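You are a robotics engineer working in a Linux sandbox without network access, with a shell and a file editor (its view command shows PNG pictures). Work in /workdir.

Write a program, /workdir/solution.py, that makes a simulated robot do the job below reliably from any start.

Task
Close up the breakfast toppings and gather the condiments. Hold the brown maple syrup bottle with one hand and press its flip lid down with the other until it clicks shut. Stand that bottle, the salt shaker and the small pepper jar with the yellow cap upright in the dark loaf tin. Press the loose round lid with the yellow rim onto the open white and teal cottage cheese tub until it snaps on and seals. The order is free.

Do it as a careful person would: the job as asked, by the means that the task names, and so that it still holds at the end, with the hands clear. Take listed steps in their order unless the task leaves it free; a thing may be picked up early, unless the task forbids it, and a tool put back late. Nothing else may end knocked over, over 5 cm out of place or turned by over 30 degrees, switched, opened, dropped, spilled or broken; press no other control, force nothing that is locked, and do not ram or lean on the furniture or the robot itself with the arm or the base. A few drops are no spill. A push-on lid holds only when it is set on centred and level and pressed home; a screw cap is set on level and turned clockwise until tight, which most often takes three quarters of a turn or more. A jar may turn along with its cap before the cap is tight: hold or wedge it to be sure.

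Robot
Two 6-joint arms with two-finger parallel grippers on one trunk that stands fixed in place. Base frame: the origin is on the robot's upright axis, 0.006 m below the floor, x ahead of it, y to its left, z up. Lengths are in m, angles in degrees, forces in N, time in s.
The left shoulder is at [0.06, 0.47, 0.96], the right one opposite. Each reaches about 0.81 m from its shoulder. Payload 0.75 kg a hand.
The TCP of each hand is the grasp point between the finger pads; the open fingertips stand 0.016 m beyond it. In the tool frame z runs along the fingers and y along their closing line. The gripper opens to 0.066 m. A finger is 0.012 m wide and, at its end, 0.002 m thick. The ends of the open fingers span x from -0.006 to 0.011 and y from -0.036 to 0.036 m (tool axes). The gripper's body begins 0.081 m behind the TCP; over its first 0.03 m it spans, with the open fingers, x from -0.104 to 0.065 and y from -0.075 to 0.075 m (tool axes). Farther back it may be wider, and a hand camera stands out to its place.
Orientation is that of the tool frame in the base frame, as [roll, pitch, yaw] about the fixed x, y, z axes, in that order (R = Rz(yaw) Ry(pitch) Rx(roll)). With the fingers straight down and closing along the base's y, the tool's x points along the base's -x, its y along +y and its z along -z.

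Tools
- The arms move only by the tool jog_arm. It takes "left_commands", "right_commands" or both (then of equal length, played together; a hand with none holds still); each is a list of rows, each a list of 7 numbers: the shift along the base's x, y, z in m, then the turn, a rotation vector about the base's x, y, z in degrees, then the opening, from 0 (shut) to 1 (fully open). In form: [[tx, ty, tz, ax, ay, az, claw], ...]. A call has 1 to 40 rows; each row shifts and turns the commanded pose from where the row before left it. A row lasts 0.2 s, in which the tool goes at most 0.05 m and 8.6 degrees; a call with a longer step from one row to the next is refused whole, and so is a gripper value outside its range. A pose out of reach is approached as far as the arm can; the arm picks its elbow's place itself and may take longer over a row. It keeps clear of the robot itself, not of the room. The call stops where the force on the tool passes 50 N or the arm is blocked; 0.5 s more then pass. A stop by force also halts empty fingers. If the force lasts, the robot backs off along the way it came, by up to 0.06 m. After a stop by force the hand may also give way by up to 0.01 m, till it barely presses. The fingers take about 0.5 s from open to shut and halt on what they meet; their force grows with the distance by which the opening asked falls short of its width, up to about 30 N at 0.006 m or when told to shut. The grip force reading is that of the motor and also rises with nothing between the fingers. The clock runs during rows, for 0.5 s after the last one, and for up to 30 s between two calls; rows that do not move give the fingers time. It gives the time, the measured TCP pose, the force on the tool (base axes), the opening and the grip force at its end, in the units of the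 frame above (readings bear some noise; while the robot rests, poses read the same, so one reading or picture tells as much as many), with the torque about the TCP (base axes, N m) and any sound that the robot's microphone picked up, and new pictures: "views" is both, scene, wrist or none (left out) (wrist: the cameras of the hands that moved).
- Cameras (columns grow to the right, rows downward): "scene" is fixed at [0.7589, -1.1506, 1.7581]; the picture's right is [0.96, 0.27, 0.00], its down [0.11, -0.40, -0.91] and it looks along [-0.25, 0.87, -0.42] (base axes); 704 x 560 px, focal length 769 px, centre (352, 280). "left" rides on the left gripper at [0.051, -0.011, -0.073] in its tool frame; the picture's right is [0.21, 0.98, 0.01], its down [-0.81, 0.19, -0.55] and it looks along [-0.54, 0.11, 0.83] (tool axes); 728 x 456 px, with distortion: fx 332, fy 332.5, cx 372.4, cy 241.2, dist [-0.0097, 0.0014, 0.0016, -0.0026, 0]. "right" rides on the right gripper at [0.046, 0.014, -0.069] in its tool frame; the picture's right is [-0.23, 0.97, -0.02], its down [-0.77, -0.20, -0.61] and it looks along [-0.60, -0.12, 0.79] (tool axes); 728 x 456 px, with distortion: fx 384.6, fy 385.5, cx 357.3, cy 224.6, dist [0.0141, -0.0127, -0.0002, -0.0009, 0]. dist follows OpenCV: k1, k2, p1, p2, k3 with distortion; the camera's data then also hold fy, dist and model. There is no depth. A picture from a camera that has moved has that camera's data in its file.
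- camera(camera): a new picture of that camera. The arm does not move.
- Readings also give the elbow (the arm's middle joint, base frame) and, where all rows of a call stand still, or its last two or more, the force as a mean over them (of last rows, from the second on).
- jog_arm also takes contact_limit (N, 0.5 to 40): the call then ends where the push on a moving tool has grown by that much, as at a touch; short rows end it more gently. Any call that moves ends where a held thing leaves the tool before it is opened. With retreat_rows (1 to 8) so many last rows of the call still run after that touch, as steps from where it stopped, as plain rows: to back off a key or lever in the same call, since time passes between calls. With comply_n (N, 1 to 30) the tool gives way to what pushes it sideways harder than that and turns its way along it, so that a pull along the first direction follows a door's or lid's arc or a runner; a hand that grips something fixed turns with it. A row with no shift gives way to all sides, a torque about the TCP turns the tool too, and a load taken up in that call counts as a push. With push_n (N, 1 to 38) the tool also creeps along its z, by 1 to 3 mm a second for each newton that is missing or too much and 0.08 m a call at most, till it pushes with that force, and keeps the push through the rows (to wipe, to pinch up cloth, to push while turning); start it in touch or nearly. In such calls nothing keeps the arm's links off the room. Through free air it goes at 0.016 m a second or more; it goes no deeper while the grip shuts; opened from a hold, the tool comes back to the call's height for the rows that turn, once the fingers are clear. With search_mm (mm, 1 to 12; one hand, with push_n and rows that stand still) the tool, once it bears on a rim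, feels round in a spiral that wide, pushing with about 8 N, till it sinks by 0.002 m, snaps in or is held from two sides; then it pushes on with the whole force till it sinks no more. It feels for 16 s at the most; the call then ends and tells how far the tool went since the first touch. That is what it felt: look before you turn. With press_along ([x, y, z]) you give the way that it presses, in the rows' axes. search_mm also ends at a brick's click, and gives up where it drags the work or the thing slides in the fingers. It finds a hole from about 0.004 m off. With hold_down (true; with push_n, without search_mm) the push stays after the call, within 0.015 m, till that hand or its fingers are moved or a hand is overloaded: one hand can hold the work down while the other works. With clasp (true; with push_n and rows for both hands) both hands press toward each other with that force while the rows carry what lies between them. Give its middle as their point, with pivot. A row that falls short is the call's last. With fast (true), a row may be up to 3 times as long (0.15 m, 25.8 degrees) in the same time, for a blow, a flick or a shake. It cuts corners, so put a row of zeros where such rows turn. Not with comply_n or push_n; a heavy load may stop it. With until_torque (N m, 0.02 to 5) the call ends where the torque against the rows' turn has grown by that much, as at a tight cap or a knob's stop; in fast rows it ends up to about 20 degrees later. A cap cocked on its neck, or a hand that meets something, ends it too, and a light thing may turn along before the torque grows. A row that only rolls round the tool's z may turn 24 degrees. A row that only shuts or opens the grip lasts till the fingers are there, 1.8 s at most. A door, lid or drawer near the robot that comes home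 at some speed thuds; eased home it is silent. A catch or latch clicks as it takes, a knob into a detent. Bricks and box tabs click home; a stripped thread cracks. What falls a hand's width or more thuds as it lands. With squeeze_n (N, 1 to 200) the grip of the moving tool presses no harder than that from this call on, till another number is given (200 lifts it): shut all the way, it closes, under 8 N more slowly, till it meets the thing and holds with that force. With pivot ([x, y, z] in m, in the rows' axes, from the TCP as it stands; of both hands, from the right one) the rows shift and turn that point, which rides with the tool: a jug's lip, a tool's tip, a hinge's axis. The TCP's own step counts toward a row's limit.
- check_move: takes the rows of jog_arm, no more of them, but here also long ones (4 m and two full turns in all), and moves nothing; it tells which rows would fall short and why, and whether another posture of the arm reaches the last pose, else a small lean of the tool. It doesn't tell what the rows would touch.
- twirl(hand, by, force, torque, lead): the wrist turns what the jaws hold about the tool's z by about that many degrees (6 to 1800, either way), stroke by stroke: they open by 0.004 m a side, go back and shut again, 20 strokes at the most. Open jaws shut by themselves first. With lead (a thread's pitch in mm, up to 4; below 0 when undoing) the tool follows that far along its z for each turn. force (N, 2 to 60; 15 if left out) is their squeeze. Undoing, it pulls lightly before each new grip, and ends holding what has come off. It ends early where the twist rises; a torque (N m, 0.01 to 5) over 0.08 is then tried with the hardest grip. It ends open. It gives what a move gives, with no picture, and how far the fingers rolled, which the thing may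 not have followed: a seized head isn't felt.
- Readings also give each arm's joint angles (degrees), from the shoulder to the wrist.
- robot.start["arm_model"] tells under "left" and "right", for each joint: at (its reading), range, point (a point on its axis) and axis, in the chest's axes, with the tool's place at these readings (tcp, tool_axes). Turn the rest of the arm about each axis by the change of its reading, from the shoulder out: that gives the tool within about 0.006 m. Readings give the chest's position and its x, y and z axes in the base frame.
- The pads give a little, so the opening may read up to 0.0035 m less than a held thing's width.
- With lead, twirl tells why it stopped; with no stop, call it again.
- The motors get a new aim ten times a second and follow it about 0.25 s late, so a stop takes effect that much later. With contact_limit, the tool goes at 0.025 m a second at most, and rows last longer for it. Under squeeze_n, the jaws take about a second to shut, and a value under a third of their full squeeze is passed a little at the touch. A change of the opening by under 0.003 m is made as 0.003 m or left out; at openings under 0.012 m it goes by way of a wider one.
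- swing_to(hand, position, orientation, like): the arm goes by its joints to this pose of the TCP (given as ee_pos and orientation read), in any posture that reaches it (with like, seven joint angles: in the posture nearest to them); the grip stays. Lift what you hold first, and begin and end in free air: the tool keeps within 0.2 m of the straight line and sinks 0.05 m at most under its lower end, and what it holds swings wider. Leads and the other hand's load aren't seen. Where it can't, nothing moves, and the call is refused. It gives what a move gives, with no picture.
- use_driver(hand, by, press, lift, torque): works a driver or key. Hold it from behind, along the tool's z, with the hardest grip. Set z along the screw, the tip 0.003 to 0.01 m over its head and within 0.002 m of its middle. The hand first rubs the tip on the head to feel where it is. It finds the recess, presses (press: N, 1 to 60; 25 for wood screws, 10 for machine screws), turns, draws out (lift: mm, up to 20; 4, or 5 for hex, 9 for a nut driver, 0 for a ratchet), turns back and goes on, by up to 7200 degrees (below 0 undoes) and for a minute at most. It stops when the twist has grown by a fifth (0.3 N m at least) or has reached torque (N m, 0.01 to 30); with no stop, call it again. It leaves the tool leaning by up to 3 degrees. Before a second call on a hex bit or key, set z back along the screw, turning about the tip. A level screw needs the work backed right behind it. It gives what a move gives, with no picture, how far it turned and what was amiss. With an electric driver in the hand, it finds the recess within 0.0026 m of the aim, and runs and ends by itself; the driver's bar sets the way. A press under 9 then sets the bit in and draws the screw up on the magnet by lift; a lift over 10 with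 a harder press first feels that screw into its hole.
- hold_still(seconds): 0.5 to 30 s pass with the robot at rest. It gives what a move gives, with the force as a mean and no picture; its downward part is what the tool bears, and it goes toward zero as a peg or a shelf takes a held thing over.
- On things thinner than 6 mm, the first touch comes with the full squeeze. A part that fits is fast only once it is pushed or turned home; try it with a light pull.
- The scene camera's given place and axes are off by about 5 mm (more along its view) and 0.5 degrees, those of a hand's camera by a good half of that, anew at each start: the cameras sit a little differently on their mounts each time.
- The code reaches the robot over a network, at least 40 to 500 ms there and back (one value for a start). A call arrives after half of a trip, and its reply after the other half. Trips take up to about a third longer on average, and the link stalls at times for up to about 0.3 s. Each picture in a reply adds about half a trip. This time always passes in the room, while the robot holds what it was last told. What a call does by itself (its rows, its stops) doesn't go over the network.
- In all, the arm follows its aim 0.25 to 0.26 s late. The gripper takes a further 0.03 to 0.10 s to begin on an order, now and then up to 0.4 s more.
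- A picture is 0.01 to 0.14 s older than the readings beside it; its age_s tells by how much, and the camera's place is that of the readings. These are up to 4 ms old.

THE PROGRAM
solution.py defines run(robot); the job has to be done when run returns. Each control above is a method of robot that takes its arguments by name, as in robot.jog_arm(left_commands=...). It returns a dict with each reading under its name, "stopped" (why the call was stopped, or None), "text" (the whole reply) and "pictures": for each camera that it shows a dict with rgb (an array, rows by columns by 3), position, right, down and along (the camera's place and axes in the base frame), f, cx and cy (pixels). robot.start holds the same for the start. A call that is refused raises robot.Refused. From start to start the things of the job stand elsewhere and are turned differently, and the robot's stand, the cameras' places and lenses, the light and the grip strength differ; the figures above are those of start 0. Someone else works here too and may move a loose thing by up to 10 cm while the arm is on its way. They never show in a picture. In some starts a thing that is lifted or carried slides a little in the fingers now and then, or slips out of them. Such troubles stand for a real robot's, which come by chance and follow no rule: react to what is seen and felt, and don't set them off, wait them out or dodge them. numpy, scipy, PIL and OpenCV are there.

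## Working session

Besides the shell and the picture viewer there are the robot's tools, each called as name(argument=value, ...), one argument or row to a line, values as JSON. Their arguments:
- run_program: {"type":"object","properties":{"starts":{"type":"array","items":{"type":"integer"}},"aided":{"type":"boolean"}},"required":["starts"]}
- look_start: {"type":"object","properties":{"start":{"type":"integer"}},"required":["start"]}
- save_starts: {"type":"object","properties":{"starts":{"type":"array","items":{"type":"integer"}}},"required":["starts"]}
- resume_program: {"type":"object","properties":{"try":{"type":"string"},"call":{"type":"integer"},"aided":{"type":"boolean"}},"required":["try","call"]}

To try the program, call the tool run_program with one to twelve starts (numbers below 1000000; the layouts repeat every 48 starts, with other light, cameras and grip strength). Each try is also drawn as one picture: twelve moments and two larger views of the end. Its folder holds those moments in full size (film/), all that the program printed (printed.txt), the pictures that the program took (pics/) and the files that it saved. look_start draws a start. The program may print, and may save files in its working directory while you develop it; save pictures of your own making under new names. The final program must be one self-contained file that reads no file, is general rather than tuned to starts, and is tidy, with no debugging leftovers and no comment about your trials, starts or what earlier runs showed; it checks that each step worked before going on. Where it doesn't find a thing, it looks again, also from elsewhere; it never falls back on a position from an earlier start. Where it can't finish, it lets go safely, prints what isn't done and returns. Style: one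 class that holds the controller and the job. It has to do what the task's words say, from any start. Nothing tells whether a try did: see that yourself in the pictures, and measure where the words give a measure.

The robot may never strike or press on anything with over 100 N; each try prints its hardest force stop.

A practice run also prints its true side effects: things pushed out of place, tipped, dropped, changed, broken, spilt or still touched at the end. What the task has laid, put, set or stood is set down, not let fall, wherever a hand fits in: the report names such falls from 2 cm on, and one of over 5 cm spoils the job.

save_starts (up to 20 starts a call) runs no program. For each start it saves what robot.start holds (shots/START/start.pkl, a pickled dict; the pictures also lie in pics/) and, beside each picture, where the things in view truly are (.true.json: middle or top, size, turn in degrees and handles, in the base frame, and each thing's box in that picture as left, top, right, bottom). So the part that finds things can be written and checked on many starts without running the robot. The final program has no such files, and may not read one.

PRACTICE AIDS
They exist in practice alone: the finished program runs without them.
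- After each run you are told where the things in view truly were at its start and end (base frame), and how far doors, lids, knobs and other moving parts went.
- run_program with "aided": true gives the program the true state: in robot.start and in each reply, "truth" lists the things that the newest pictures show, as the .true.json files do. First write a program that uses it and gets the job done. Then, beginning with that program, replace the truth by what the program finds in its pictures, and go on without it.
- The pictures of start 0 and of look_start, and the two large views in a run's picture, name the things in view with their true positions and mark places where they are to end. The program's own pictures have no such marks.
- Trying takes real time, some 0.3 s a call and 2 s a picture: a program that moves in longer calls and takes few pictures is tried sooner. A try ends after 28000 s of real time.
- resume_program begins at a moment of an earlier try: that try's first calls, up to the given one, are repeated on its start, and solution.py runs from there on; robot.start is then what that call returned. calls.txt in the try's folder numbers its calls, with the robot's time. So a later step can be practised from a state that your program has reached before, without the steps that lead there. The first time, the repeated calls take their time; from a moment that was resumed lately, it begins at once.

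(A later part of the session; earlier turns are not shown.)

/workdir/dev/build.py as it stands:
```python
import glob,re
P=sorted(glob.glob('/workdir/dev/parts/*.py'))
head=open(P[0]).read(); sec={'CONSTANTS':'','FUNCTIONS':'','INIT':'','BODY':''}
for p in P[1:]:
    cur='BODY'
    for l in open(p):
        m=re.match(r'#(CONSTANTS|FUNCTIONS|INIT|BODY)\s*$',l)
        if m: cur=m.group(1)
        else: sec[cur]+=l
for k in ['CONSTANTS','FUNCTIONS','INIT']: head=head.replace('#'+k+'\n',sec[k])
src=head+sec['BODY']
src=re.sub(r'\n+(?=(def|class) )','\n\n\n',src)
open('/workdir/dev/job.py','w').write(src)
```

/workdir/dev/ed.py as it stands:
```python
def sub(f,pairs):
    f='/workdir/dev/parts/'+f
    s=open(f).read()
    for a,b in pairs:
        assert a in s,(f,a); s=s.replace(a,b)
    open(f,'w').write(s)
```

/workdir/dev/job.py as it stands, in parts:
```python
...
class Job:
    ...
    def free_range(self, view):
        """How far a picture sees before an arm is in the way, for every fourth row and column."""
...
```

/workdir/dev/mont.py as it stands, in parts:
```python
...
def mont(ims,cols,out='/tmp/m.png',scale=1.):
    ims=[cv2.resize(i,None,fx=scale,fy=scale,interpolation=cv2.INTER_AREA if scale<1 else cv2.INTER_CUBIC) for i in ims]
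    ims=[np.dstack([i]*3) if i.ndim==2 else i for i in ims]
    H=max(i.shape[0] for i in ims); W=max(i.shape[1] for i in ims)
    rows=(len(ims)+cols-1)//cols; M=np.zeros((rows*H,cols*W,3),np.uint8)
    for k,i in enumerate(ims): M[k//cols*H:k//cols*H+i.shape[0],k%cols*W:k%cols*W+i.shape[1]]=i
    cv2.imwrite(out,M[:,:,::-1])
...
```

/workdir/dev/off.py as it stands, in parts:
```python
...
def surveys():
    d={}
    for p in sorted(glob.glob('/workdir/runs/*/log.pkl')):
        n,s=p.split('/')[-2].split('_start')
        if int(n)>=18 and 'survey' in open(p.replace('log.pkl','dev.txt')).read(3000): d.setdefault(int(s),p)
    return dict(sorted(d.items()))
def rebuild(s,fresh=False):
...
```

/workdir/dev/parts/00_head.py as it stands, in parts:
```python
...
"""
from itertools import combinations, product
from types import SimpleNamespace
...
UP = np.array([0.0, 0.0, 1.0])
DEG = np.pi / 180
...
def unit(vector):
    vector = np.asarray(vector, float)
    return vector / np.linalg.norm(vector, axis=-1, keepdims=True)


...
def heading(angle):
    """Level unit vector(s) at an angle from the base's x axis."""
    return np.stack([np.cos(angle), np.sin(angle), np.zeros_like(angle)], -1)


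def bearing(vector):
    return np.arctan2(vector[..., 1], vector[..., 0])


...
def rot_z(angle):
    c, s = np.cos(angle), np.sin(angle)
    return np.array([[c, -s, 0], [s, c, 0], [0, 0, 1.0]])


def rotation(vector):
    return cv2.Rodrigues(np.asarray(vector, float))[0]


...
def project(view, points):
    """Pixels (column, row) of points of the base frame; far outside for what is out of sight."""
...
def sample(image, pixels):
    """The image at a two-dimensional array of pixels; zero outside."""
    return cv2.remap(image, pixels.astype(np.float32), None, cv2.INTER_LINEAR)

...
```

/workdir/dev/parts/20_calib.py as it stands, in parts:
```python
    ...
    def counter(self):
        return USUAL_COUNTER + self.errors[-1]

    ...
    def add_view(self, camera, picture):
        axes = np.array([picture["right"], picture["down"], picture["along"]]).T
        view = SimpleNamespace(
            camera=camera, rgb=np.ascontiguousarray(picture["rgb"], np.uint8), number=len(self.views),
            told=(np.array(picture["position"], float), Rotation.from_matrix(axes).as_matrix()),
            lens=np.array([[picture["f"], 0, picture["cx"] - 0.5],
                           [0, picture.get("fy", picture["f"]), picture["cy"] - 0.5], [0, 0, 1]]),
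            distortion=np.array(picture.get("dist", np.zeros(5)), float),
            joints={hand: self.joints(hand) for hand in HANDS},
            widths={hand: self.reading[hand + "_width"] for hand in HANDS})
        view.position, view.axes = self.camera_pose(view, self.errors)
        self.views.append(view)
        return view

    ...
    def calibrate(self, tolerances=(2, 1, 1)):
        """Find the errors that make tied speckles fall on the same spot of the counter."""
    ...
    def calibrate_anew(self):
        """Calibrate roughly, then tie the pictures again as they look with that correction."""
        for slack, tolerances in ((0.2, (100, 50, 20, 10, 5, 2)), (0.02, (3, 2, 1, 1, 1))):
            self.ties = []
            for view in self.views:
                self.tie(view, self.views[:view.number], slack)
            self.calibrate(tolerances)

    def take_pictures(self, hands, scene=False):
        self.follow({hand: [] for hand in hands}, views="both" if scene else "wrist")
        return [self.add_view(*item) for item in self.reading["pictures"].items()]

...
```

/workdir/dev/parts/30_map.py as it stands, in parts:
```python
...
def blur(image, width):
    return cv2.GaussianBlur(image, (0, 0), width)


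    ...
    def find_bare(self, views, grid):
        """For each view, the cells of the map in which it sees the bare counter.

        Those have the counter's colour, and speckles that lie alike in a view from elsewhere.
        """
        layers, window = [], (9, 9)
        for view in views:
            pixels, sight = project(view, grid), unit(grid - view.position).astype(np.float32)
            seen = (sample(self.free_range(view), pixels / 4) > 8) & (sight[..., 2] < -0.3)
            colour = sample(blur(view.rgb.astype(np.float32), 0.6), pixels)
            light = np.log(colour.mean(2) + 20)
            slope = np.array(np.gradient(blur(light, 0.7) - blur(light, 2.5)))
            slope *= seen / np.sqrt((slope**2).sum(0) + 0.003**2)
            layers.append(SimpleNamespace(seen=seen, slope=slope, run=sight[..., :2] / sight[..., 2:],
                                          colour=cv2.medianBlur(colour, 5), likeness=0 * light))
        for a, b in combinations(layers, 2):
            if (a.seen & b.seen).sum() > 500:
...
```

```bash
cd /workdir/dev; cat rec.py exp.py off.py mont.py ed.py last.sh; cat ../solution.py; sed -n 1,60p kin.py; cat common.py
```

```text
"dev harness: records every call, logs to a file, keeps state for resumes"
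import pickle,sys,time,traceback,numpy as np
from kin import named
np.set_printoptions(precision=4,suppress=True,linewidth=200)
LOG=None
def log(*a):
    global LOG
    if LOG is None: LOG=open('dev.txt','w')
    print(*a,file=LOG,flush=True)
class Rec:
    def __init__(s,robot):
        s._r=robot; s.start=robot.start; s.Refused=robot.Refused; s.L=[robot.start]; s.truth=named(robot.start.get('truth') or [])
    def __getattr__(s,n):
        f=getattr(s._r,n)
        def g(**kw):
            r=f(**kw); r['call']=(n,kw); s.L.append(r); s.truth.update(named(r.get('truth') or []))
            hs=[h for h in('left','right') if h+'_commands' in kw or kw.get('hand')==h]
            x=[l for l in r['text'].split('\n') if not l.startswith(('left_','right_','chest','time','head pan','taken')) and 'joints allow' not in l]
            who=[f.name for f in traceback.extract_stack()[-6:-1] if f.name not in('run','<module>','follow')]
            if n!='camera': log(f'  #{len(s.L)-1}',r.get('time_s'),n,'/'.join(who[-3:]),*[f"{h[0]}{len(kw.get(h+'_commands',[]))} {r[h+'_ee_pos']} F{r[h+'_contact_force']} w{r[h+'_width']} {r[h+'_grasp_force']}" for h in hs],r['stopped'] or '',x or '')
            return r
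        return g
    def save(s): pickle.dump(s.L,open('log.pkl','wb'))
def dump(j,name):
    d={k:v for k,v in vars(j).items() if k!='robot'}; pickle.dump(d,open(name+'.pkl','wb')); log('STATE',name,'at call',len(j.robot.L)-1)
def restore(j,path):
    d=pickle.load(open(path,'rb')); d.pop('reading'); vars(j).update(d)
from job import *
from rec import *
class X(Job):
    def snap(s,*cams):
        return [s.add_view(c,s.robot.camera(camera=c)['pictures'][c]) for c in cams]
    def quick_survey(s):
        for c,p in s.robot.start['pictures'].items(): s.add_view(c,p)
        z0=s.robot.truth['dairy tub']['foot_top_z'][0]
        for x,y,z,yaw,lean,roll in [(.3,.25,.29,-35,5,0),(.4,.45,.28,0,15,-50),(.42,.27,.29,-25,20,80),(.5,.3,.29,-25,45,160),(.36,.25,.3,-35,55,160)]:
            P={}
            for h in HANDS:
                q=inverse(s.shoulder[h],np.array([x,y*SIDE[h],z0+z]),tool_axes(yaw*DEG*SIDE[h],lean*DEG,roll*DEG*SIDE[h]))
                if q is not None: P[h]=s.joint_path(h,s.posture(h),q)
            if P: s.follow(P,2); s.snap(*P)
        s.calibrate_anew(); log('counter',s.counter,z0)
    def jump(s,h,p,R,bend=1,tol=.0012):
        q=inverse(s.shoulder[h],np.array(p),R,bend); assert q is not None,p
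        if np.sign(s.posture(h)[4])!=np.sign(bend):
            qr=q-s.joint_errors(h,q); pp,RR=forward(SHOULDER[h],qr); like=qr/DEG; like[[0,3,5]]*=-SIDE[h]
            s.reading=s.robot.swing_to(hand=h,position=pp.tolist(),orientation=Rotation.from_matrix(RR).as_euler('xyz',degrees=True).tolist(),like=np.insert(like,2,0).tolist()); s.aim[h]=qr; s.play[h]*=0
        else: s.follow({h:s.joint_path(h,s.posture(h),q)})
        if tol: s.settle(h,q,tol)
    def line(s,h,p,R=None,step=.02,tol=.0012,**kw):
        P=s.straight_path(h,s.posture(h),np.array(p),R,step); assert P is not None,(p,s.posture(h)/DEG)
        ok=s.follow({h:P},**kw); log('     miss',((s.pose(h)[0]-p)*1e3).round(1),((s.posture(h)-P[-1])/DEG).round(1),(P[-1]/DEG).round())
        if tol: s.settle(h,P[-1],tol)
    def lidpos(s,views):
        lid=s.robot.truth['tublid']; out=[]
        for v in views:
            if v.camera=='scene': continue
            g=level_grid(np.array(lid['centre'][:2])-.07,np.array(lid['centre'][:2])+.07,.0005,s.counter+lid['size'][2]); im=sample(v.rgb,project(v,g)).astype(float)
            m=(im[...,1]+im[...,2])/2-im[...,0]>30; n,lab,st,_=cv2.connectedComponentsWithStats(m.astype(np.uint8))
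            if n<2: continue
            m=ndimage.binary_fill_holes(lab==1+st[1:,4].argmax())
            if m.sum()>12000: out.append(g[m].mean(0))
        log('lid',np.array(out),lid['centre']); return np.median(out,0)
    def tl(s,n='tublid'):
        t=s.robot.truth[n]; log('   TRUTH',n,{k:v for k,v in t.items() if k in('centre','tilt','yaw','foot_top_z','now')})
"offline: rebuild a job from the survey of a recorded run"
import glob,os,pickle,time,sys
from job import *
from kin import named
from mont import mont
np.set_printoptions(precision=4,suppress=True,linewidth=200)
def surveys():
    d={}
    for p in sorted(glob.glob('/workdir/runs/*/log.pkl')):
        n,s=p.split('/')[-2].split('_start')
        if int(n)>=18 and 'survey' in open(p.replace('log.pkl','dev.txt')).read(3000): d.setdefault(int(s),p)
    return dict(sorted(d.items()))
def rebuild(s,fresh=False):
    p=surveys()[s] if isinstance(s,int) else f'/workdir/runs/{s}/log.pkl'
    L=pickle.load(open(p,'rb')); j=Job(SimpleNamespace(start=L[0])); T={}
    for r in L[:22]:
        j.reading=r; T.update(named(r.get('truth') or []))
        for item in r.get('pictures',{}).items(): j.add_view(*item)
    c=p.replace('log.pkl','cal.npy')
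    if fresh or not os.path.exists(c): j.calibrate_anew(); np.save(c,j.errors)
    else:
        j.errors=np.load(c)
        for v in j.views: v.position,v.axes=j.camera_pose(v,j.errors)
        j.shoulder={h:j.true_shoulder(h,j.errors) for h in HANDS}
    return j,T
if __name__=='__main__':
    for s in [int(a) for a in sys.argv[1:]] or surveys():
        t=time.time(); j,T=rebuild(s,True)
        n={c:sum(c in(a.camera,b.camera) for a,b,*_ in j.ties) for c in UNKNOWNS}
        print(s,'dz %.1f'%((j.counter-T['dairy tub']['foot_top_z'][0])*1e3),n,(j.errors[:6]/DEG).round(1),(j.errors[20:26]/DEG).round(1),'%.0fs'%(time.time()-t),flush=True)
import sys,pickle,cv2,numpy as np
def mont(ims,cols,out='/tmp/m.png',scale=1.):
    ims=[cv2.resize(i,None,fx=scale,fy=scale,interpolation=cv2.INTER_AREA if scale<1 else cv2.INTER_CUBIC) for i in ims]
    ims=[np.dstack([i]*3) if i.ndim==2 else i for i in ims]
    H=max(i.shape[0] for i in ims); W=max(i.shape[1] for i in ims)
    rows=(len(ims)+cols-1)//cols; M=np.zeros((rows*H,cols*W,3),np.uint8)
    for k,i in enumerate(ims): M[k//cols*H:k//cols*H+i.shape[0],k%cols*W:k%cols*W+i.shape[1]]=i
    cv2.imwrite(out,M[:,:,::-1])
if __name__=='__main__':
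    L=pickle.load(open(f'/workdir/runs/{sys.argv[1]}/log.pkl','rb')); cams=sys.argv[2].split(','); a,b=int(sys.argv[3]),int(sys.argv[4])
    ims=[]
    for i,r in enumerate(L):
        for c in cams:
            if a<=i<=b and c in r.get('pictures',{}):
                im=np.ascontiguousarray(r['pictures'][c]['rgb']).copy(); cv2.putText(im,f'{i}{c[0]}',(5,30),0,1,(255,0,0),2); ims.append(im)
    mont(ims,int(sys.argv[5]),scale=float(sys.argv[6]))
def sub(f,pairs):
    f='/workdir/dev/parts/'+f
    s=open(f).read()
    for a,b in pairs:
        assert a in s,(f,a); s=s.replace(a,b)
    open(f,'w').write(s)
ls -d /workdir/runs/* | tail -1 | xargs basename
import sys,time
sys.path.insert(0,'/workdir/dev')
from exp import *
def run(robot):
    r=Rec(robot); j=X(r); j.calibrate_anew=lambda:0
    try: t=time.time(); j.survey(); log(time.time()-t,len(j.views))
    finally: r.save()
import numpy as np
from scipy.spatial.transform import Rotation as Rot
SH={'left':np.array([.06,.47,.96]),'right':np.array([.06,-.47,.96])}
SG={'left':-1.,'right':1.}
L1,A1,L2,L3=0.30585,np.radians(11.23),0.3,0.1997
def Rz(a): c,s=np.cos(a),np.sin(a); return np.array([[c,-s,0],[s,c,0],[0,0,1.]])
def Ry(a): c,s=np.cos(a),np.sin(a); return np.array([[c,0,s],[0,1.,0],[-s,0,c]])
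def Rx(a): c,s=np.cos(a),np.sin(a); return np.array([[1.,0,0],[0,c,-s],[0,s,c]])
def qof(r,h):
    q=np.radians(np.delete(r[h+'_joint angles'],2)); q[[0,3,5]]*=SG[h]; return q
def q7(q,h):
    q=np.degrees(q).copy(); q[[0,3,5]]*=SG[h]; return [float(x) for x in np.insert(q,2,0)]
def fk(q,h):
    R0=Rz(q[0]); e=SH[h]+R0@Ry(q[1]+A1)[:,2]*L1
    R2=R0@Ry(q[1]+q[2]); w=e+R2[:,2]*L2
    R=R2@Rz(q[3])@Ry(q[4])@Rz(q[5])
    return w+R[:,2]*L3,R
def pose(r,h):
    return np.array(r[h+'_ee_pos']),Rot.from_euler('xyz',r[h+'_orientation'],degrees=True).as_matrix()
def tool(yaw,tilt,roll=0):
    "fingers down, leaning forward by tilt toward heading yaw, rolled about tool z"
    return Rz(np.radians(yaw))@Ry(np.radians(180-tilt))@Rz(np.radians(roll))
def rv(R): return Rot.from_matrix(R).as_rotvec(degrees=True)
def named(tr):
    d={}
    for t in tr:
        n=t['name']
        if n=='lid': n='tublid' if t['size'][0]>0.07 else 'jarlid'
        if n=='loaf tin' and 'top' in t: n='tinfloor'
        d[n]=t
    return d
LIM=np.radians([[-170,170],[-100,68],[5,174],[-170,170],[-101,123],[-170,170]])
def wrap(a): return (a+np.pi)%(2*np.pi)-np.pi
def ik(p,R,h,near=None):
    w=p-R[:,2]*L3-SH[h]; d=np.linalg.norm(w)
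    c=(d*d-L1*L1-L2*L2)/(2*L1*L2)
    if abs(c)>1: return None
    b=np.arccos(c); q0=np.arctan2(w[1],w[0])
    a=np.arctan2(np.hypot(w[0],w[1]),w[2])-np.arctan2(L2*np.sin(b),L1+L2*c)
    q1,q2=a-A1,b+A1
    M=(Rz(q0)@Ry(q1+q2)).T@R
    q4=np.arccos(np.clip(M[2,2],-1,1)); q3=np.arctan2(M[1,2],M[0,2]); q5=np.arctan2(M[2,1],-M[2,0])
    S=[np.array([q0,q1,q2,q3,q4,q5]),np.array([q0,q1,q2,wrap(q3+np.pi),-q4,wrap(q5+np.pi)])]
    if near is not None: S=[min(S,key=lambda q:np.abs(q-near).sum())]
    S=[q for q in S if (q>LIM[:,0]).all() and (q<LIM[:,1]).all() and b>.2]
    return S[0] if S else None
class Rig:
    def __init__(s,robot):
        s.robot=robot; s.r=robot.start; s.log=[s.r]
        s.q={h:qof(s.r,h) for h in SH}; s.cmd={h:pose(s.r,h) for h in SH}; s.g={h:min(1,s.r[h+'_width']/.066) for h in SH}
        s.truth=named(s.r.get('truth',[]))
    def note(s,r,hs):
        s.r=r; r['cmd']=dict(s.cmd); s.log.append(r); s.truth.update(named(r.get('truth') or []))
        for h in hs:
            p,R=pose(r,h)
            print(len(s.log)-1,r['time_s'],h,r['stopped'],p,'err',((p-s.cmd[h][0])*1e3).round(1),rv(R@s.cmd[h][1].T).round(1),'F',r[h+'_contact_force'],'w',r[h+'_width'],r[h+'_grasp_force'])
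        x=[l for l in r['text'].split('\n') if not l.startswith(('left_','right_','chest','time','head pan')) and 'joints allow' not in l]
        if x: print('   ',x)
        return r
    def play(s,paths,still=0,**kw):
import pickle, json, numpy as np, cv2, os
def load(s):
    st=pickle.load(open(f'/workdir/shots/{s}/start.pkl','rb'))
    tr=[]
    for c in ['left','right','scene']:
        tr+=json.load(open(f'/workdir/shots/{s}/pics/000_{c}.true.json'))['things']
    return st,tr
def named(tr):
    d={}
    for t in tr:
        n=t['name']
        if n=='lid': n='tublid' if t['size'][0]>0.07 else 'jarlid'
        if n=='loaf tin' and 'top' in t: n='tinfloor'
        d[n]=t
    return d
def starts():
    return sorted(int(x) for x in os.listdir('/workdir/shots'))
```

View /workdir/start0/pics/000_scene.png

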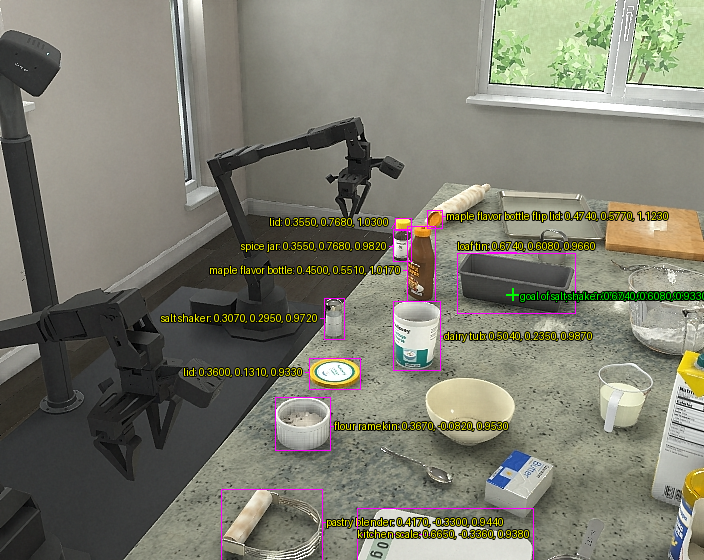

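```bash
cd /workdir/dev; ls ../runs | tr '\n' ' '; python -c "
from off import *
print(surveys())
j,T=rebuild(0)
for k,v in T.items(): print(k,{a:b for a,b in v.items() if a not in('box','name')})
mont([v.rgb for v in j.views if v.camera!='scene'][2:14],3,scale=.7)
"
```

```text
004_start1 005_start1 005_start18 005_start6 006_start1 007_start1 008_start1 009_start1 010_start1 011_start1 012_start1 013_start1 014_start1 015_start1 016_start1 017_start1 018_start13 018_start36 019_start0 019_start12 019_start22 019_start3 019_start30 019_start33 019_start37 019_start46 019_start6 019_start9 {0: '/workdir/runs/019_start0/log.pkl', 3: '/workdir/runs/019_start3/log.pkl', 6: '/workdir/runs/019_start6/log.pkl', 9: '/workdir/runs/019_start9/log.pkl', 12: '/workdir/runs/019_start12/log.pkl', 13: '/workdir/runs/018_start13/log.pkl', 22: '/workdir/runs/019_start22/log.pkl', 30: '/workdir/runs/019_start30/log.pkl', 33: '/workdir/runs/019_start33/log.pkl', 36: '/workdir/runs/018_start36/log.pkl', 37: '/workdir/runs/019_start37/log.pkl', 46: '/workdir/runs/019_start46/log.pkl'}
maple flavor bottle {'centre': [0.45, 0.551, 1.017], 'size': [0.077, 0.049, 0.178], 'yaw': -43.0, 'tilt': 0, 'foot_top_z': [0.928, 1.107]}
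maple flavor bottle flip lid {'centre': [0.474, 0.577, 1.123], 'handles': [[0.481, 0.584, 1.142]], 'moves': 'turns', 'axis': [-0.73, 0.68, 0.0], 'pivot': [0.464, 0.566, 1.108], 'now': 126.0, 'shut_open': [0.0, 150.0]}
tinfloor {'top': [0.674, 0.608, 0.933], 'size': [0.221, 0.092], 'yaw': -6.0}
spice jar {'centre': [0.355, 0.768, 0.982], 'size': [0.046, 0.046, 0.107], 'yaw': 1.0, 'tilt': 0, 'foot_top_z': [0.928, 1.036]}
salt shaker {'centre': [0.307, 0.295, 0.972], 'size': [0.044, 0.044, 0.088], 'yaw': 141.0, 'tilt': 0, 'foot_top_z': [0.928, 1.016]}
dairy tub {'centre': [0.504, 0.235, 0.987], 'size': [0.096, 0.096, 0.117], 'yaw': -17.0, 'tilt': 0, 'foot_top_z': [0.928, 1.046]}
pastry blender {'centre': [0.417, -0.33, 0.944], 'size': [0.141, 0.134, 0.033], 'yaw': -94.0, 'tilt': 0, 'foot_top_z': [0.927, 0.96]}
jarlid {'centre': [0.355, 0.768, 1.03], 'size': [0.042, 0.042, 0.019], 'yaw': 1.0, 'tilt': 0, 'foot_top_z': [1.02, 1.039]}
kitchen scale tare button {'centre': [0.572, -0.394, 0.949], 'handles': [[0.572, -0.394, 0.95]], 'moves': 'slides', 'axis': [0.0, 0.0, -1.0], 'now': -0.0, 'shut_open': [0.0, 0.002]}
tublid {'centre': [0.36, 0.131, 0.933], 'size': [0.105, 0.105, 0.01], 'yaw': -50.0, 'tilt': 0, 'foot_top_z': [0.928, 0.939]}
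kitchen scale {'centre': [0.665, -0.336, 0.938], 'size': [0.182, 0.236, 0.019], 'yaw': -91.0, 'tilt': 0, 'foot_top_z': [0.928, 0.948]}
loaf tin {'centre': [0.674, 0.608, 0.966], 'size': [0.268, 0.139, 0.075], 'yaw': -6.0, 'tilt': 0, 'foot_top_z': [0.928, 1.003]}
flour ramekin {'centre': [0.367, -0.082, 0.953], 'size': [0.097, 0.094, 0.049], 'yaw': -69.0, 'tilt': 0, 'foot_top_z': [0.928, 0.978]}
teaspoon {'centre': [0.579, -0.112, 0.936], 'size': [0.151, 0.031, 0.015], 'yaw': -26.0, 'tilt': 0, 'foot_top_z': [0.928, 0.943], 'handles': [[0.56, -0.102, 0.936]]}
cereal bowl {'centre': [0.649, 0.009, 0.963], 'size': [0.158, 0.155, 0.069], 'yaw': -55.0, 'tilt': 0, 'foot_top_z': [0.928, 0.997]}
```

View /tmp/m.png

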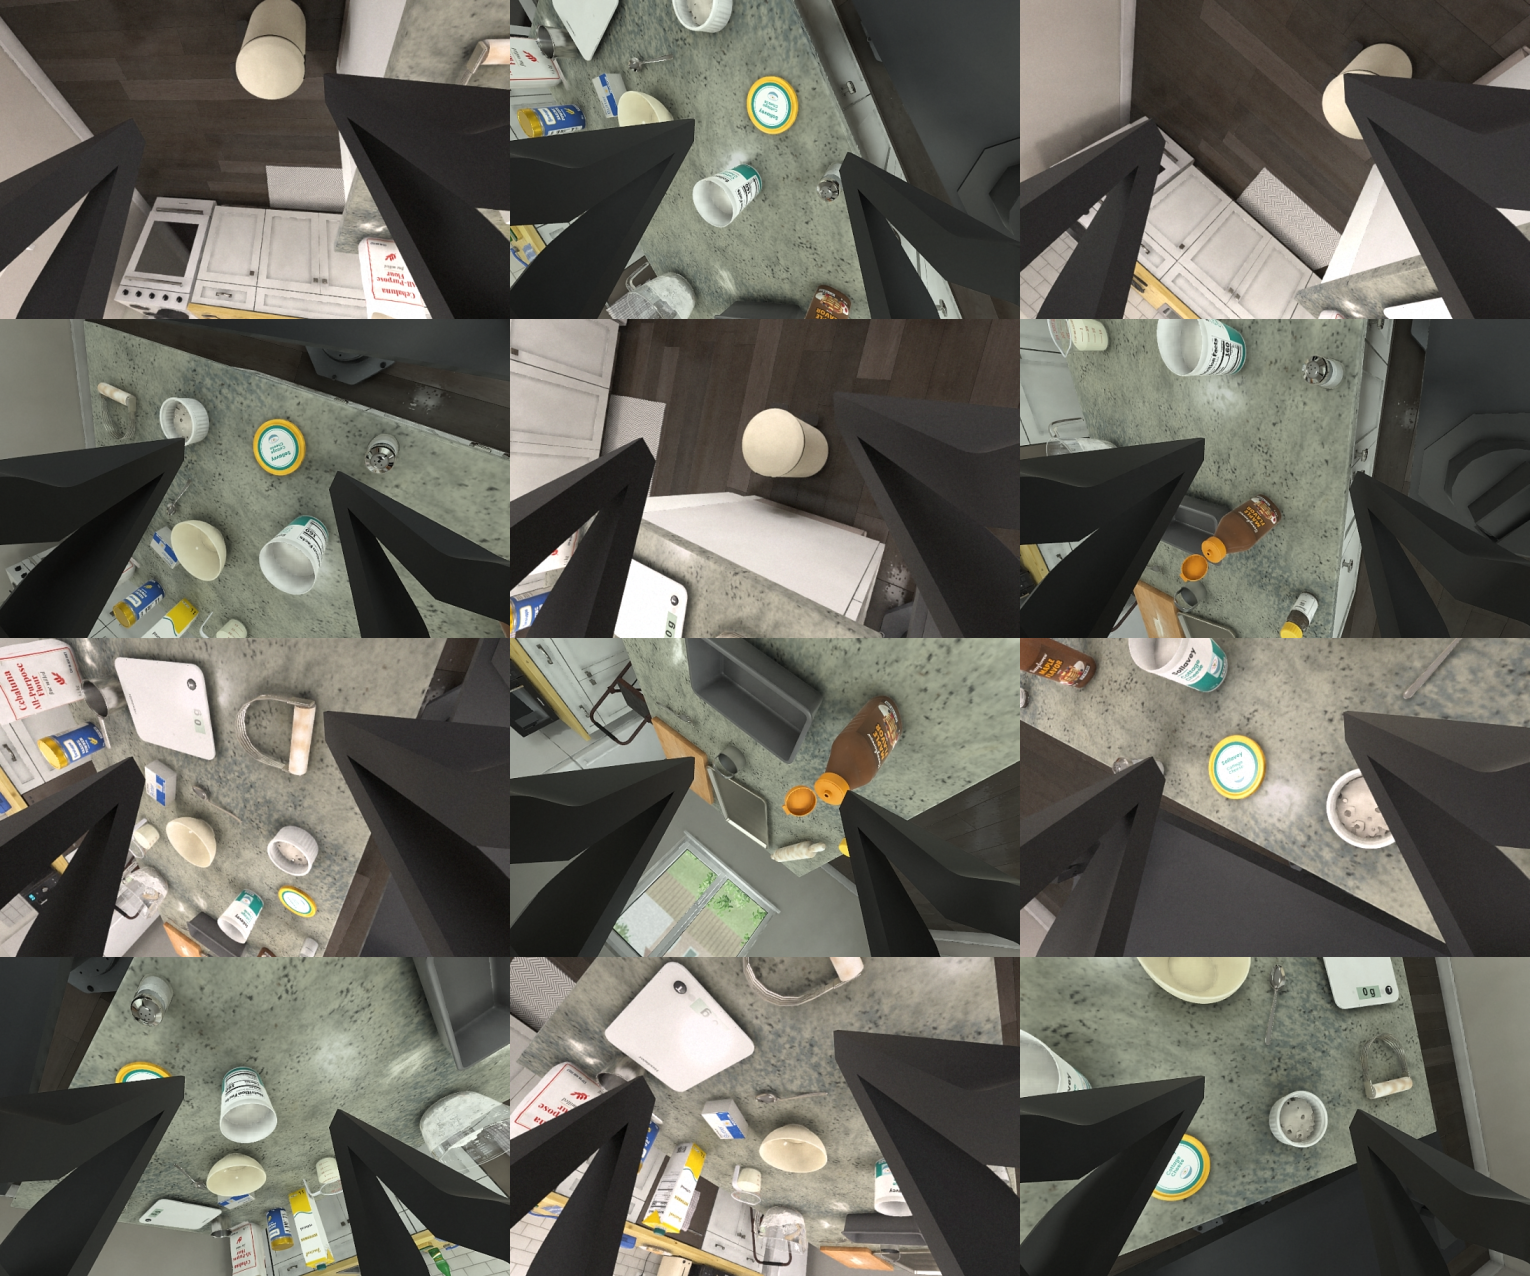

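```bash
cd /workdir/dev; cat > crops.py <<'E'
from off import *
K={'tub':'dairy tub','lid':'tublid','bottle':'maple flavor bottle','jar':'spice jar','salt':'salt shaker','tin':'loaf tin'}
ims=[]
J=[rebuild(s) for s in (3,6,13,37)]
for n in ['salt','jar','bottle','tub','tin']:
  for j,T in J:
    t=T[K[n]]; c=np.array(t['centre']); r=max(t['size'])*.62; out=[]
    for v in j.views:
        P=project(v,c+r*unit(np.array(list(product((-1,0.01,1),repeat=3))))); lo=P.min(0); hi=P.max(0); m=project(v,c[None,None])
        if (lo>-20).all() and hi[0]<750 and hi[1]<480 and sample(j.free_range(v),m/4)[0,0]>8:
            w=(hi-lo).max(); lo=(lo+hi)/2-w/2; out.append((-w*np.hypot(*unit(c-v.position)[:2]),cv2.warpAffine(v.rgb,np.array([[w/200,0,lo[0]],[0,w/200,lo[1]]]),(200,200),flags=cv2.WARP_INVERSE_MAP|cv2.INTER_CUBIC)))
    out.sort(key=lambda a:a[0]); ims+=([o[1] for o in out]+[np.zeros((200,200,3),np.uint8)]*2)[:2]
mont(ims,8)
E
python crops.py
```

```text
(no output)
```

View /tmp/m.png

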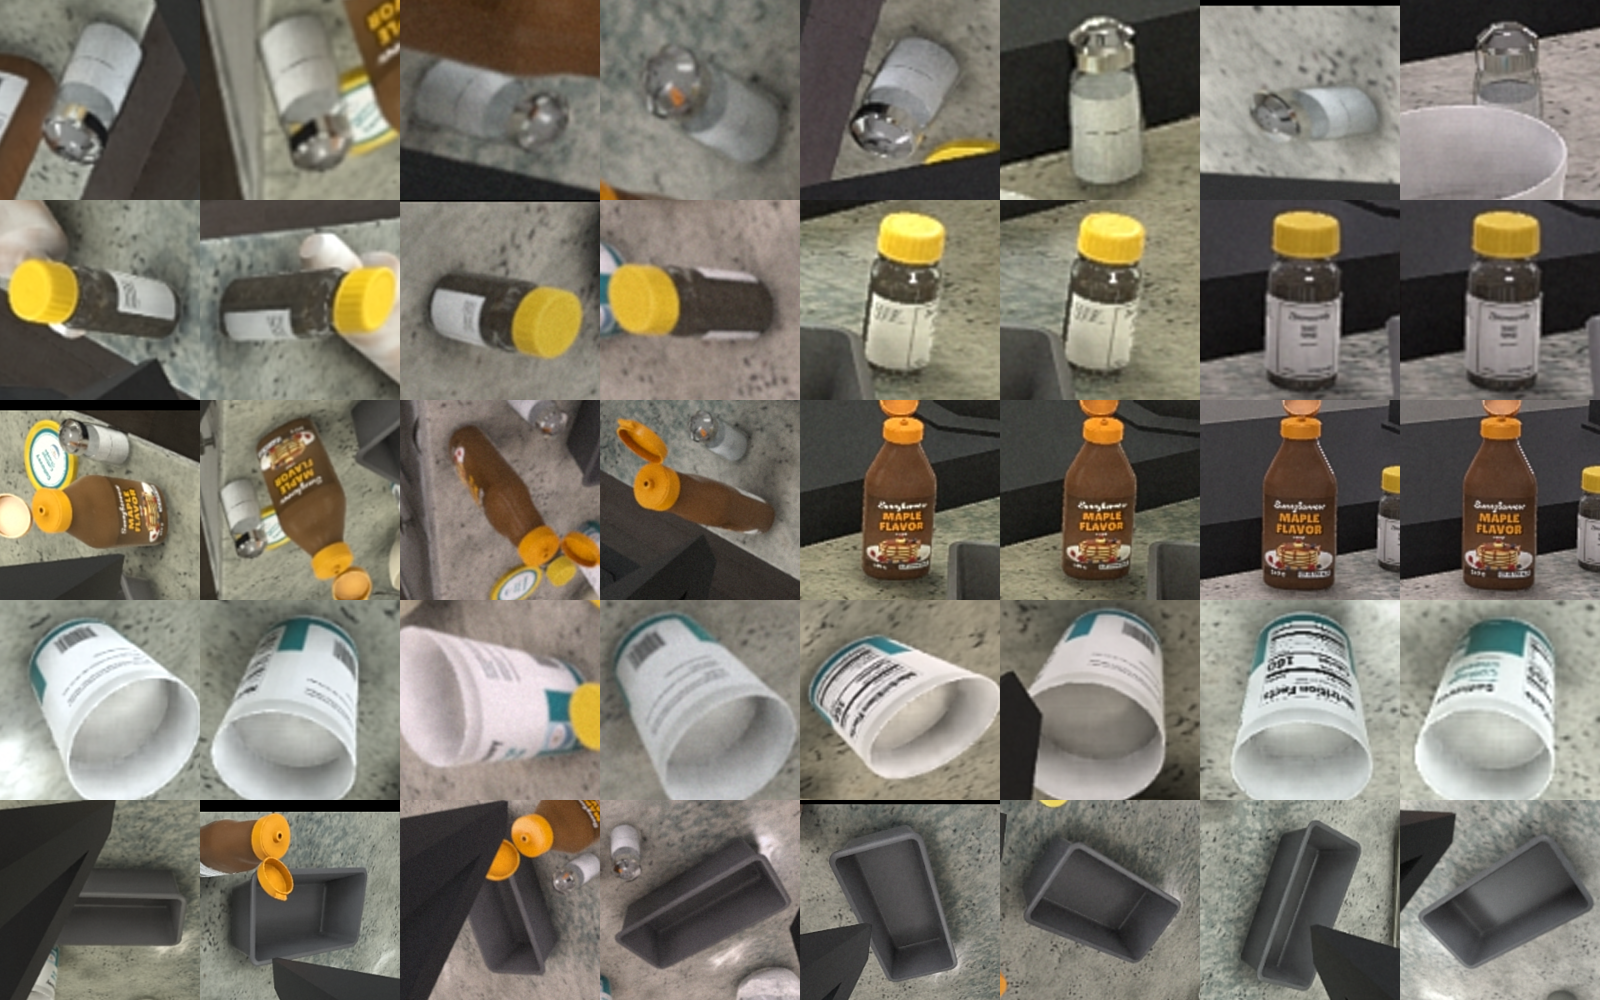

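```bash
cd /workdir/dev; cat > parts/40_things.py <<'E'
#CONSTANTS

# Colours as ranges of log brightness, log red/green and log green/blue, relative to the counter.
COLOURS = {None: ((0, 0, 0), (0, 0, 0)),
           "white": ((-0.15, -0.12, -0.25), (2, 0.12, 0.03)), "dark": ((-1.6, -0.12, -0.25), (-0.2, 0.12, 0.05)),
           "yellow": ((-0.6, -0.05, 0.35), (2, 0.3, 3)), "orange": ((-0.8, 0.2, 0.3), (2, 0.8, 3)),
           "brown": ((-1.6, 0.15, 0.05), (0, 0.8, 1))}

# Shapes as rings from the foot up: height, half length and half width in mm, squareness, whether the
# ring shows as an edge, and the colour from there to the next ring.
SHAPES = {
    "tub": ((0, 39, 39, 2, True, None), (15, 40, 40, 2, False, "white"), (115, 47.3, 47.3, 2, False, None),
            (117.3, 47.6, 47.6, 2, True, "white")),
    "lid": ((0, 52.8, 52.8, 2, True, "yellow"), (10, 52.5, 52.5, 2, True, "yellow"), (10.1, 40, 40, 2, True, None),
            (10.2, 34, 34, 2, True, "white")),
    "bottle": ((2, 37.5, 23.5, 2.6, True, None), (45, 38.8, 24.7, 2.6, False, "brown"),
               (108, 38.8, 24.7, 2.6, False, "brown"), (158, 19, 19, 2, False, None),
               (159, 20, 20, 2, True, "orange"), (175, 20, 20, 2, True, "orange")),
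    "flap": ((-3, 20, 20, 2, True, "orange"), (3, 20, 20, 2, True, "orange")),
    "jar": ((2, 22.5, 22.5, 2, True, None), (80, 23, 23, 2, False, None), (92, 19.5, 19.5, 2, False, None),
            (92.5, 21, 21, 2, True, "yellow"), (111, 21, 21, 2, True, "yellow")),
    "salt": ((2, 21, 21, 2, True, "white"), (52, 19, 19, 2, True, None), (68, 16.5, 16.5, 2, False, None),
             (69, 17.5, 17.5, 2, True, None), (82, 17.5, 17.5, 2, True, None), (93, 9, 9, 2, False, None)),
    "tin": ((1, 117, 52.5, 14, True, "dark"), (72, 128, 63, 14, False, None), (74.5, 134.7, 70, 14, True, None),
            (75.5, 126, 61.5, 14, True, "dark"))}
#FUNCTIONS

@cache
def mesh(name):
    """Rings of points over a shape, with its normals and its directions round and up."""
    rings, circle = SHAPES[name], heading(np.arange(0.5, 40) * np.pi / 20)
    rings = ((rings[0][0], 1, 1, 2, False, rings[0][5]), *rings, (rings[-1][0], 1, 1, 2, False, None))
    loops = [(circle / np.linalg.norm(circle, power, axis=1)[:, None] * [x, y, 0] + z * UP) / 1000
             for z, x, y, power, _, _ in rings]
    rows = []
    for low, high, below, above in zip(loops, loops[1:], rings, rings[1:]):
        count = round(np.linalg.norm(high - low, axis=1).mean() / (0.004 + rings[1][1] / 12000))
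        parts = [((step + 0.5) / count, False, below[5]) for step in range(count)]
        for part, crease, colour in parts + [(0, True, None)] * below[4] + [(1, True, None)] * above[4]:
            points = low + part * (high - low)
            around = unit(np.roll(points, -1, 0) - np.roll(points, 1, 0))
            rows.append((points, np.cross(around, high - low), around, unit(high - low), crease, COLOURS[colour]))
    return [np.array(column) for column in zip(*rows)]


def outline(thing, eye):
    """What an eye sees of a thing, in the thing's own frame: edges with their directions, and spots
    with their colours."""
    points, normals, around, upward, crease, colour = mesh(thing.name)
    facing = (((eye - thing.position) @ thing.axes / thing.size - points) * normals).sum(2)
    onward = np.roll(facing, -1, 1)
    rim, front = (facing * onward < 0) & ~crease[:, None], (facing > 0) & crease[:, None]
    part = (facing[rim] / (facing[rim] - onward[rim]))[:, None]
    sides = points[rim] + part * (np.roll(points, -1, 1)[rim] - points[rim])
    creases, first = np.unique(points[front].round(5), axis=0, return_index=True)
    rows, columns = np.nonzero((facing > 0) & colour.any((1, 2))[:, None])
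    chosen = np.linspace(0, len(rows) - 1, min(len(rows), 47)).astype(int)
    return (np.vstack([sides, creases]), np.vstack([upward[rim], around[front][first]]),
            points[rows[chosen], columns[chosen]], colour[rows[chosen]])


def edge_layers(image):
    """Cosine and sine of twice the edges' direction, scaled by how much an edge stands out."""
    x, y = cv2.Scharr(image, -1, 1, 0, scale=1 / 32), cv2.Scharr(image, -1, 0, 1, scale=1 / 32)
    xx, yy, xy = (cv2.transform(both, np.ones((1, 3))) for both in (x * x, y * y, x * y))
    strength = 0.5 * (xx + yy) + blur(xx + yy, 2.5) + 0.03**2
    return blur(cv2.merge([(yy - xx) / strength, -2 * xy / strength]), 0.8)


def changed(thing, **changes):
    return SimpleNamespace(**{**vars(thing), **changes})

#INIT
        self.things = {}
        self.random = np.random.default_rng(0)
#BODY

    # ---------------------------------------------------------------- finding things

    def rate(self, thing, views, grain, positions, frames):
        """How well poses near a thing's own fit the pictures, seen `grain` metres to a pixel.

        Gives for each pose the summed fit and how many views' worth of the thing was in sight.
        """
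        fit, sight = np.zeros((2, len(positions)))
        for view in views:
            limit = np.array(view.rgb.shape[1::-1])
            distance = np.linalg.norm(thing.position + 0.05 * UP - view.position)
            corners = project(view, thing.position + mesh(thing.name)[0][::3, ::10] * thing.size @ thing.axes.T)
            if (sample(view.free, corners / 4) > distance).mean() < 0.2:
                continue
            edges, directions, spots, colours = outline(thing, view.position)
            pixels = project(view, positions[:, None] + np.vstack([edges, spots]) @ frames.swapaxes(-1, -2))
            ends = project(view, thing.position + np.array([edges, edges + 0.001 * directions]) * thing.size @ thing.axes.T)
            slants = heading(2 * bearing(ends[1] - ends[0]))[:, :2]
            shrink = max(1.0, grain * view.lens[0, 0] / distance)
            low = np.clip(pixels.min((0, 1)) - 6 * shrink, 0, limit - 40).astype(int)
            high = np.clip(pixels.max((0, 1)) + 6 * shrink, low + 40, limit).astype(int)
            size = np.ceil((high - low) / shrink).astype(int)
            image = cv2.resize(view.rgb[low[1]:high[1], low[0]:high[0]], size, interpolation=cv2.INTER_AREA)
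            image = np.log((blur(image / self.grey[view.camera], 0.6) + 0.15) / 1.15)
            seen, count = sample(view.free, pixels / 4) > distance, len(edges)
            pixels = (pixels - low + 0.5) * size / (high - low) - 0.5
            along = (sample(edge_layers(image), pixels[:, :count]) * slants).sum(2)
            fit += (along * seen[:, :count]).mean(1)
            sight += seen[:, :count].mean(1)
            if len(spots):
                tint = sample(image, pixels[:, count:]) @ np.array([[1 / 3, 1, 0], [1 / 3, -1, 1], [1 / 3, 0, -1]])
                inside = np.minimum(tint - colours[:, 0], colours[:, 1] - tint).min(2)
                fit += 0.15 * (np.clip(inside / 0.04, -1, 1) * seen[:, count:]).mean(1)
        return fit, sight

    def refine(self, thing, views, shift, turn, stretch, grains):
        """Improve a thing's pose and size by trying random changes of about the given sizes."""
        spread = np.r_[shift, turn, stretch]
        for grain in grains:
            changes = self.random.normal(size=(60, 8)) * spread
            changes = np.vstack([changes, -changes])
            turned = Rotation.from_rotvec(changes[:, 3:6]).as_matrix() @ thing.axes
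            fit, sight = self.rate(thing, views, grain, thing.position + changes[:, :3],
                                   turned * thing.size * np.exp(changes[:, None, [6, 6, 7]]))
            best = np.argsort(-fit)[:14]
            step = changes[best].mean(0)
            spread = 0.3 * spread + 0.7 * np.sqrt((changes[best]**2).mean(0))
            thing = changed(thing, position=thing.position + step[:3], axes=rotation(step[3:6]) @ thing.axes,
                            size=thing.size * np.exp(step[[6, 6, 7]]))
        return self.judge(thing, views)

    def judge(self, thing, views):
        fit, sight = self.rate(thing, views, 0.0015, thing.position[None], thing.axes * thing.size)
        return changed(thing, fit=fit[0] / (sight[0] + 0.3), sight=sight[0])
E
python - <<'E'
import sys; sys.path.insert(0,'/workdir/dev')
from ed import sub
sub('00_head.py',[("from itertools","from functools import cache\nfrom itertools")])
sub('20_calib.py',[("""            self.calibrate(tolerances)

""","""            self.calibrate(tolerances)
        for view in self.views:
            view.free = self.free_range(view)

"""),("""        self.views.append(view)
""","""        view.free = self.free_range(view)
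        self.views.append(view)
""")])
sub('30_map.py',[("self.free_range(view)","view.free")])
E
sed -i 's/^    return j,T$/    for v in j.views: v.free=j.free_range(v)\n    c=p.replace("log.pkl","map.pkl")\n    if fresh or not os.path.exists(c): j.map_counter(); pickle.dump((j.grey,j.clutter,j.inward,j.edge),open(c,"wb"))\n    j.grey,j.clutter,j.inward,j.edge=pickle.load(open(c,"rb"))\n    return j,T/' off.py
python build.py
cat > ov.py <<'E'
from off import *
K={'tub':'dairy tub','lid':'tublid','bottle':'maple flavor bottle','jar':'spice jar','salt':'salt shaker','tin':'loaf tin'}
def true_thing(j,T,n):
    t=T[K[n]]; return SimpleNamespace(name=n,position=np.r_[t['centre'][:2],j.counter],axes=rot_z(t['yaw']*DEG),size=np.full(3,j.counter/.928))
def overlay(th,v,W=260,extra=()):
    P=project(v,th.position+mesh(th.name)[0].reshape(-1,3)*th.size@th.axes.T); lo=P.min(0); hi=P.max(0); w=min((hi-lo).max()*1.25,800); lo=(lo+hi)/2-w/2
    im=cv2.warpAffine(v.rgb,np.array([[w/W,0,lo[0]],[0,w/W,lo[1]]]),(W,W),flags=cv2.WARP_INVERSE_MAP|cv2.INTER_CUBIC)
    for t in (th,*extra):
        e=outline(t,v.position)[0]
        for p in (project(v,t.position+e*t.size@t.axes.T)-lo)*W/w: cv2.circle(im,(int(p[0]*16),int(p[1]*16)),12,(255,0,0),-1,cv2.LINE_AA,4)
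    return im
def seen(th,v):
    return (sample(v.free,project(v,th.position+mesh(th.name)[0]*th.size@th.axes.T)/4)>8).mean()
if __name__=='__main__':
  ims=[]
  J=[rebuild(s) for s in (3,13,37)]
  for n in K:
    for j,T in J:
        t0=time.time(); t=true_thing(j,T,n); th=j.refine(t,j.views,(.004,.004,0),(0,0,.05*(n in('tin','bottle'))),(.02,.02),[.003]*3+[.0015]*3+[.001]*4)
        print(n,((th.position-t.position)*1e3).round(1),round(bearing(th.axes[:,0]@t.axes)/DEG,1),th.size/t.size,np.array(T[K[n]]['size'])/t.size,round(th.fit,2),round(th.sight,1),round(time.time()-t0,1))
        V=sorted([v for v in j.views if seen(th,v)>.85 and v.camera!='scene'],key=lambda v:-np.hypot(*unit(th.position-v.position)[:2])/np.linalg.norm(th.position-v.position))
        ims+=[overlay(th,v,300) for v in V[:1]]
  mont(ims,6)
E
python ov.py
```

```text
tub [4.2 1.  0. ] -0.0 [1.0052 1.0052 1.0087] [0.0961 0.0961 0.1178] 0.61 9.1 0.4
tub [-1. -0.  0.] -0.0 [1.0198 1.0198 1.021 ] [0.0973 0.0973 0.1184] 0.78 12.6 0.4
tub [6.3 1.5 0. ] 0.0 [0.9997 0.9997 1.0066] [0.0964 0.0964 0.1172] 0.65 13.2 0.5
lid [4.1 0.2 0. ] -0.0 [0.9944 0.9944 0.9124] [0.1054 0.1054 0.0103] 0.4 10.3 0.5
lid [-0.8  0.1  0. ] -0.0 [1.0088 1.0088 0.8694] [0.1067 0.1067 0.0105] 0.62 11.1 0.5
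lid [ 5.6 -0.1  0. ] -0.0 [0.9918 0.9918 0.8795] [0.1045 0.1045 0.0104] 0.74 10.4 0.5
bottle [ 1.7 -0.1  0. ] -0.3 [0.9684 0.9684 1.0187] [0.0775 0.0496 0.1787] 0.6 9.5 0.4
bottle [0.2 2.3 0. ] 1.9 [0.9984 0.9984 1.0329] [0.0785 0.0504 0.1805] 0.66 10.4 0.4
bottle [3.  1.3 0. ] 0.4 [0.9809 0.9809 1.0182] [0.0766 0.0488 0.1776] 0.62 12.2 0.5
jar [-0.5  1.3  0. ] 0.0 [0.9812 0.9812 0.9912] [0.0465 0.0465 0.1074] 0.64 10.4 0.4
jar [1.2 1.5 0. ] -0.0 [0.9936 0.9936 1.002 ] [0.0469 0.0469 0.109 ] 0.66 12.0 0.5
jar [2.5 1.9 0. ] -0.0 [0.995  0.995  0.9936] [0.0464 0.0464 0.1068] 0.64 11.1 0.4
salt [ 2.3 -0.5  0. ] -0.0 [0.9068 0.9068 1.0748] [0.0455 0.0455 0.0971] 0.42 10.4 0.4
salt [-1.4  1.7  0. ] 0.0 [0.9661 0.9661 1.0964] [0.0469 0.0469 0.0973] 0.42 11.3 0.4
salt [5.5 1.3 0. ] -0.0 [0.8918 0.8918 1.0787] [0.0441 0.0441 0.0952] 0.37 12.9 0.5
tin [2.2 2.  0. ] 0.8 [0.9982 0.9982 0.9908] [0.2686 0.1395 0.0754] 0.75 9.8 0.5
tin [1.2 1.  0. ] 0.2 [1.0066 1.0066 0.999 ] [0.2708 0.1407 0.0762] 0.74 12.1 0.5
tin [3.2 3.  0. ] 0.3 [0.9941 0.9941 0.984 ] [0.267  0.1393 0.0755] 0.72 13.1 0.6
```

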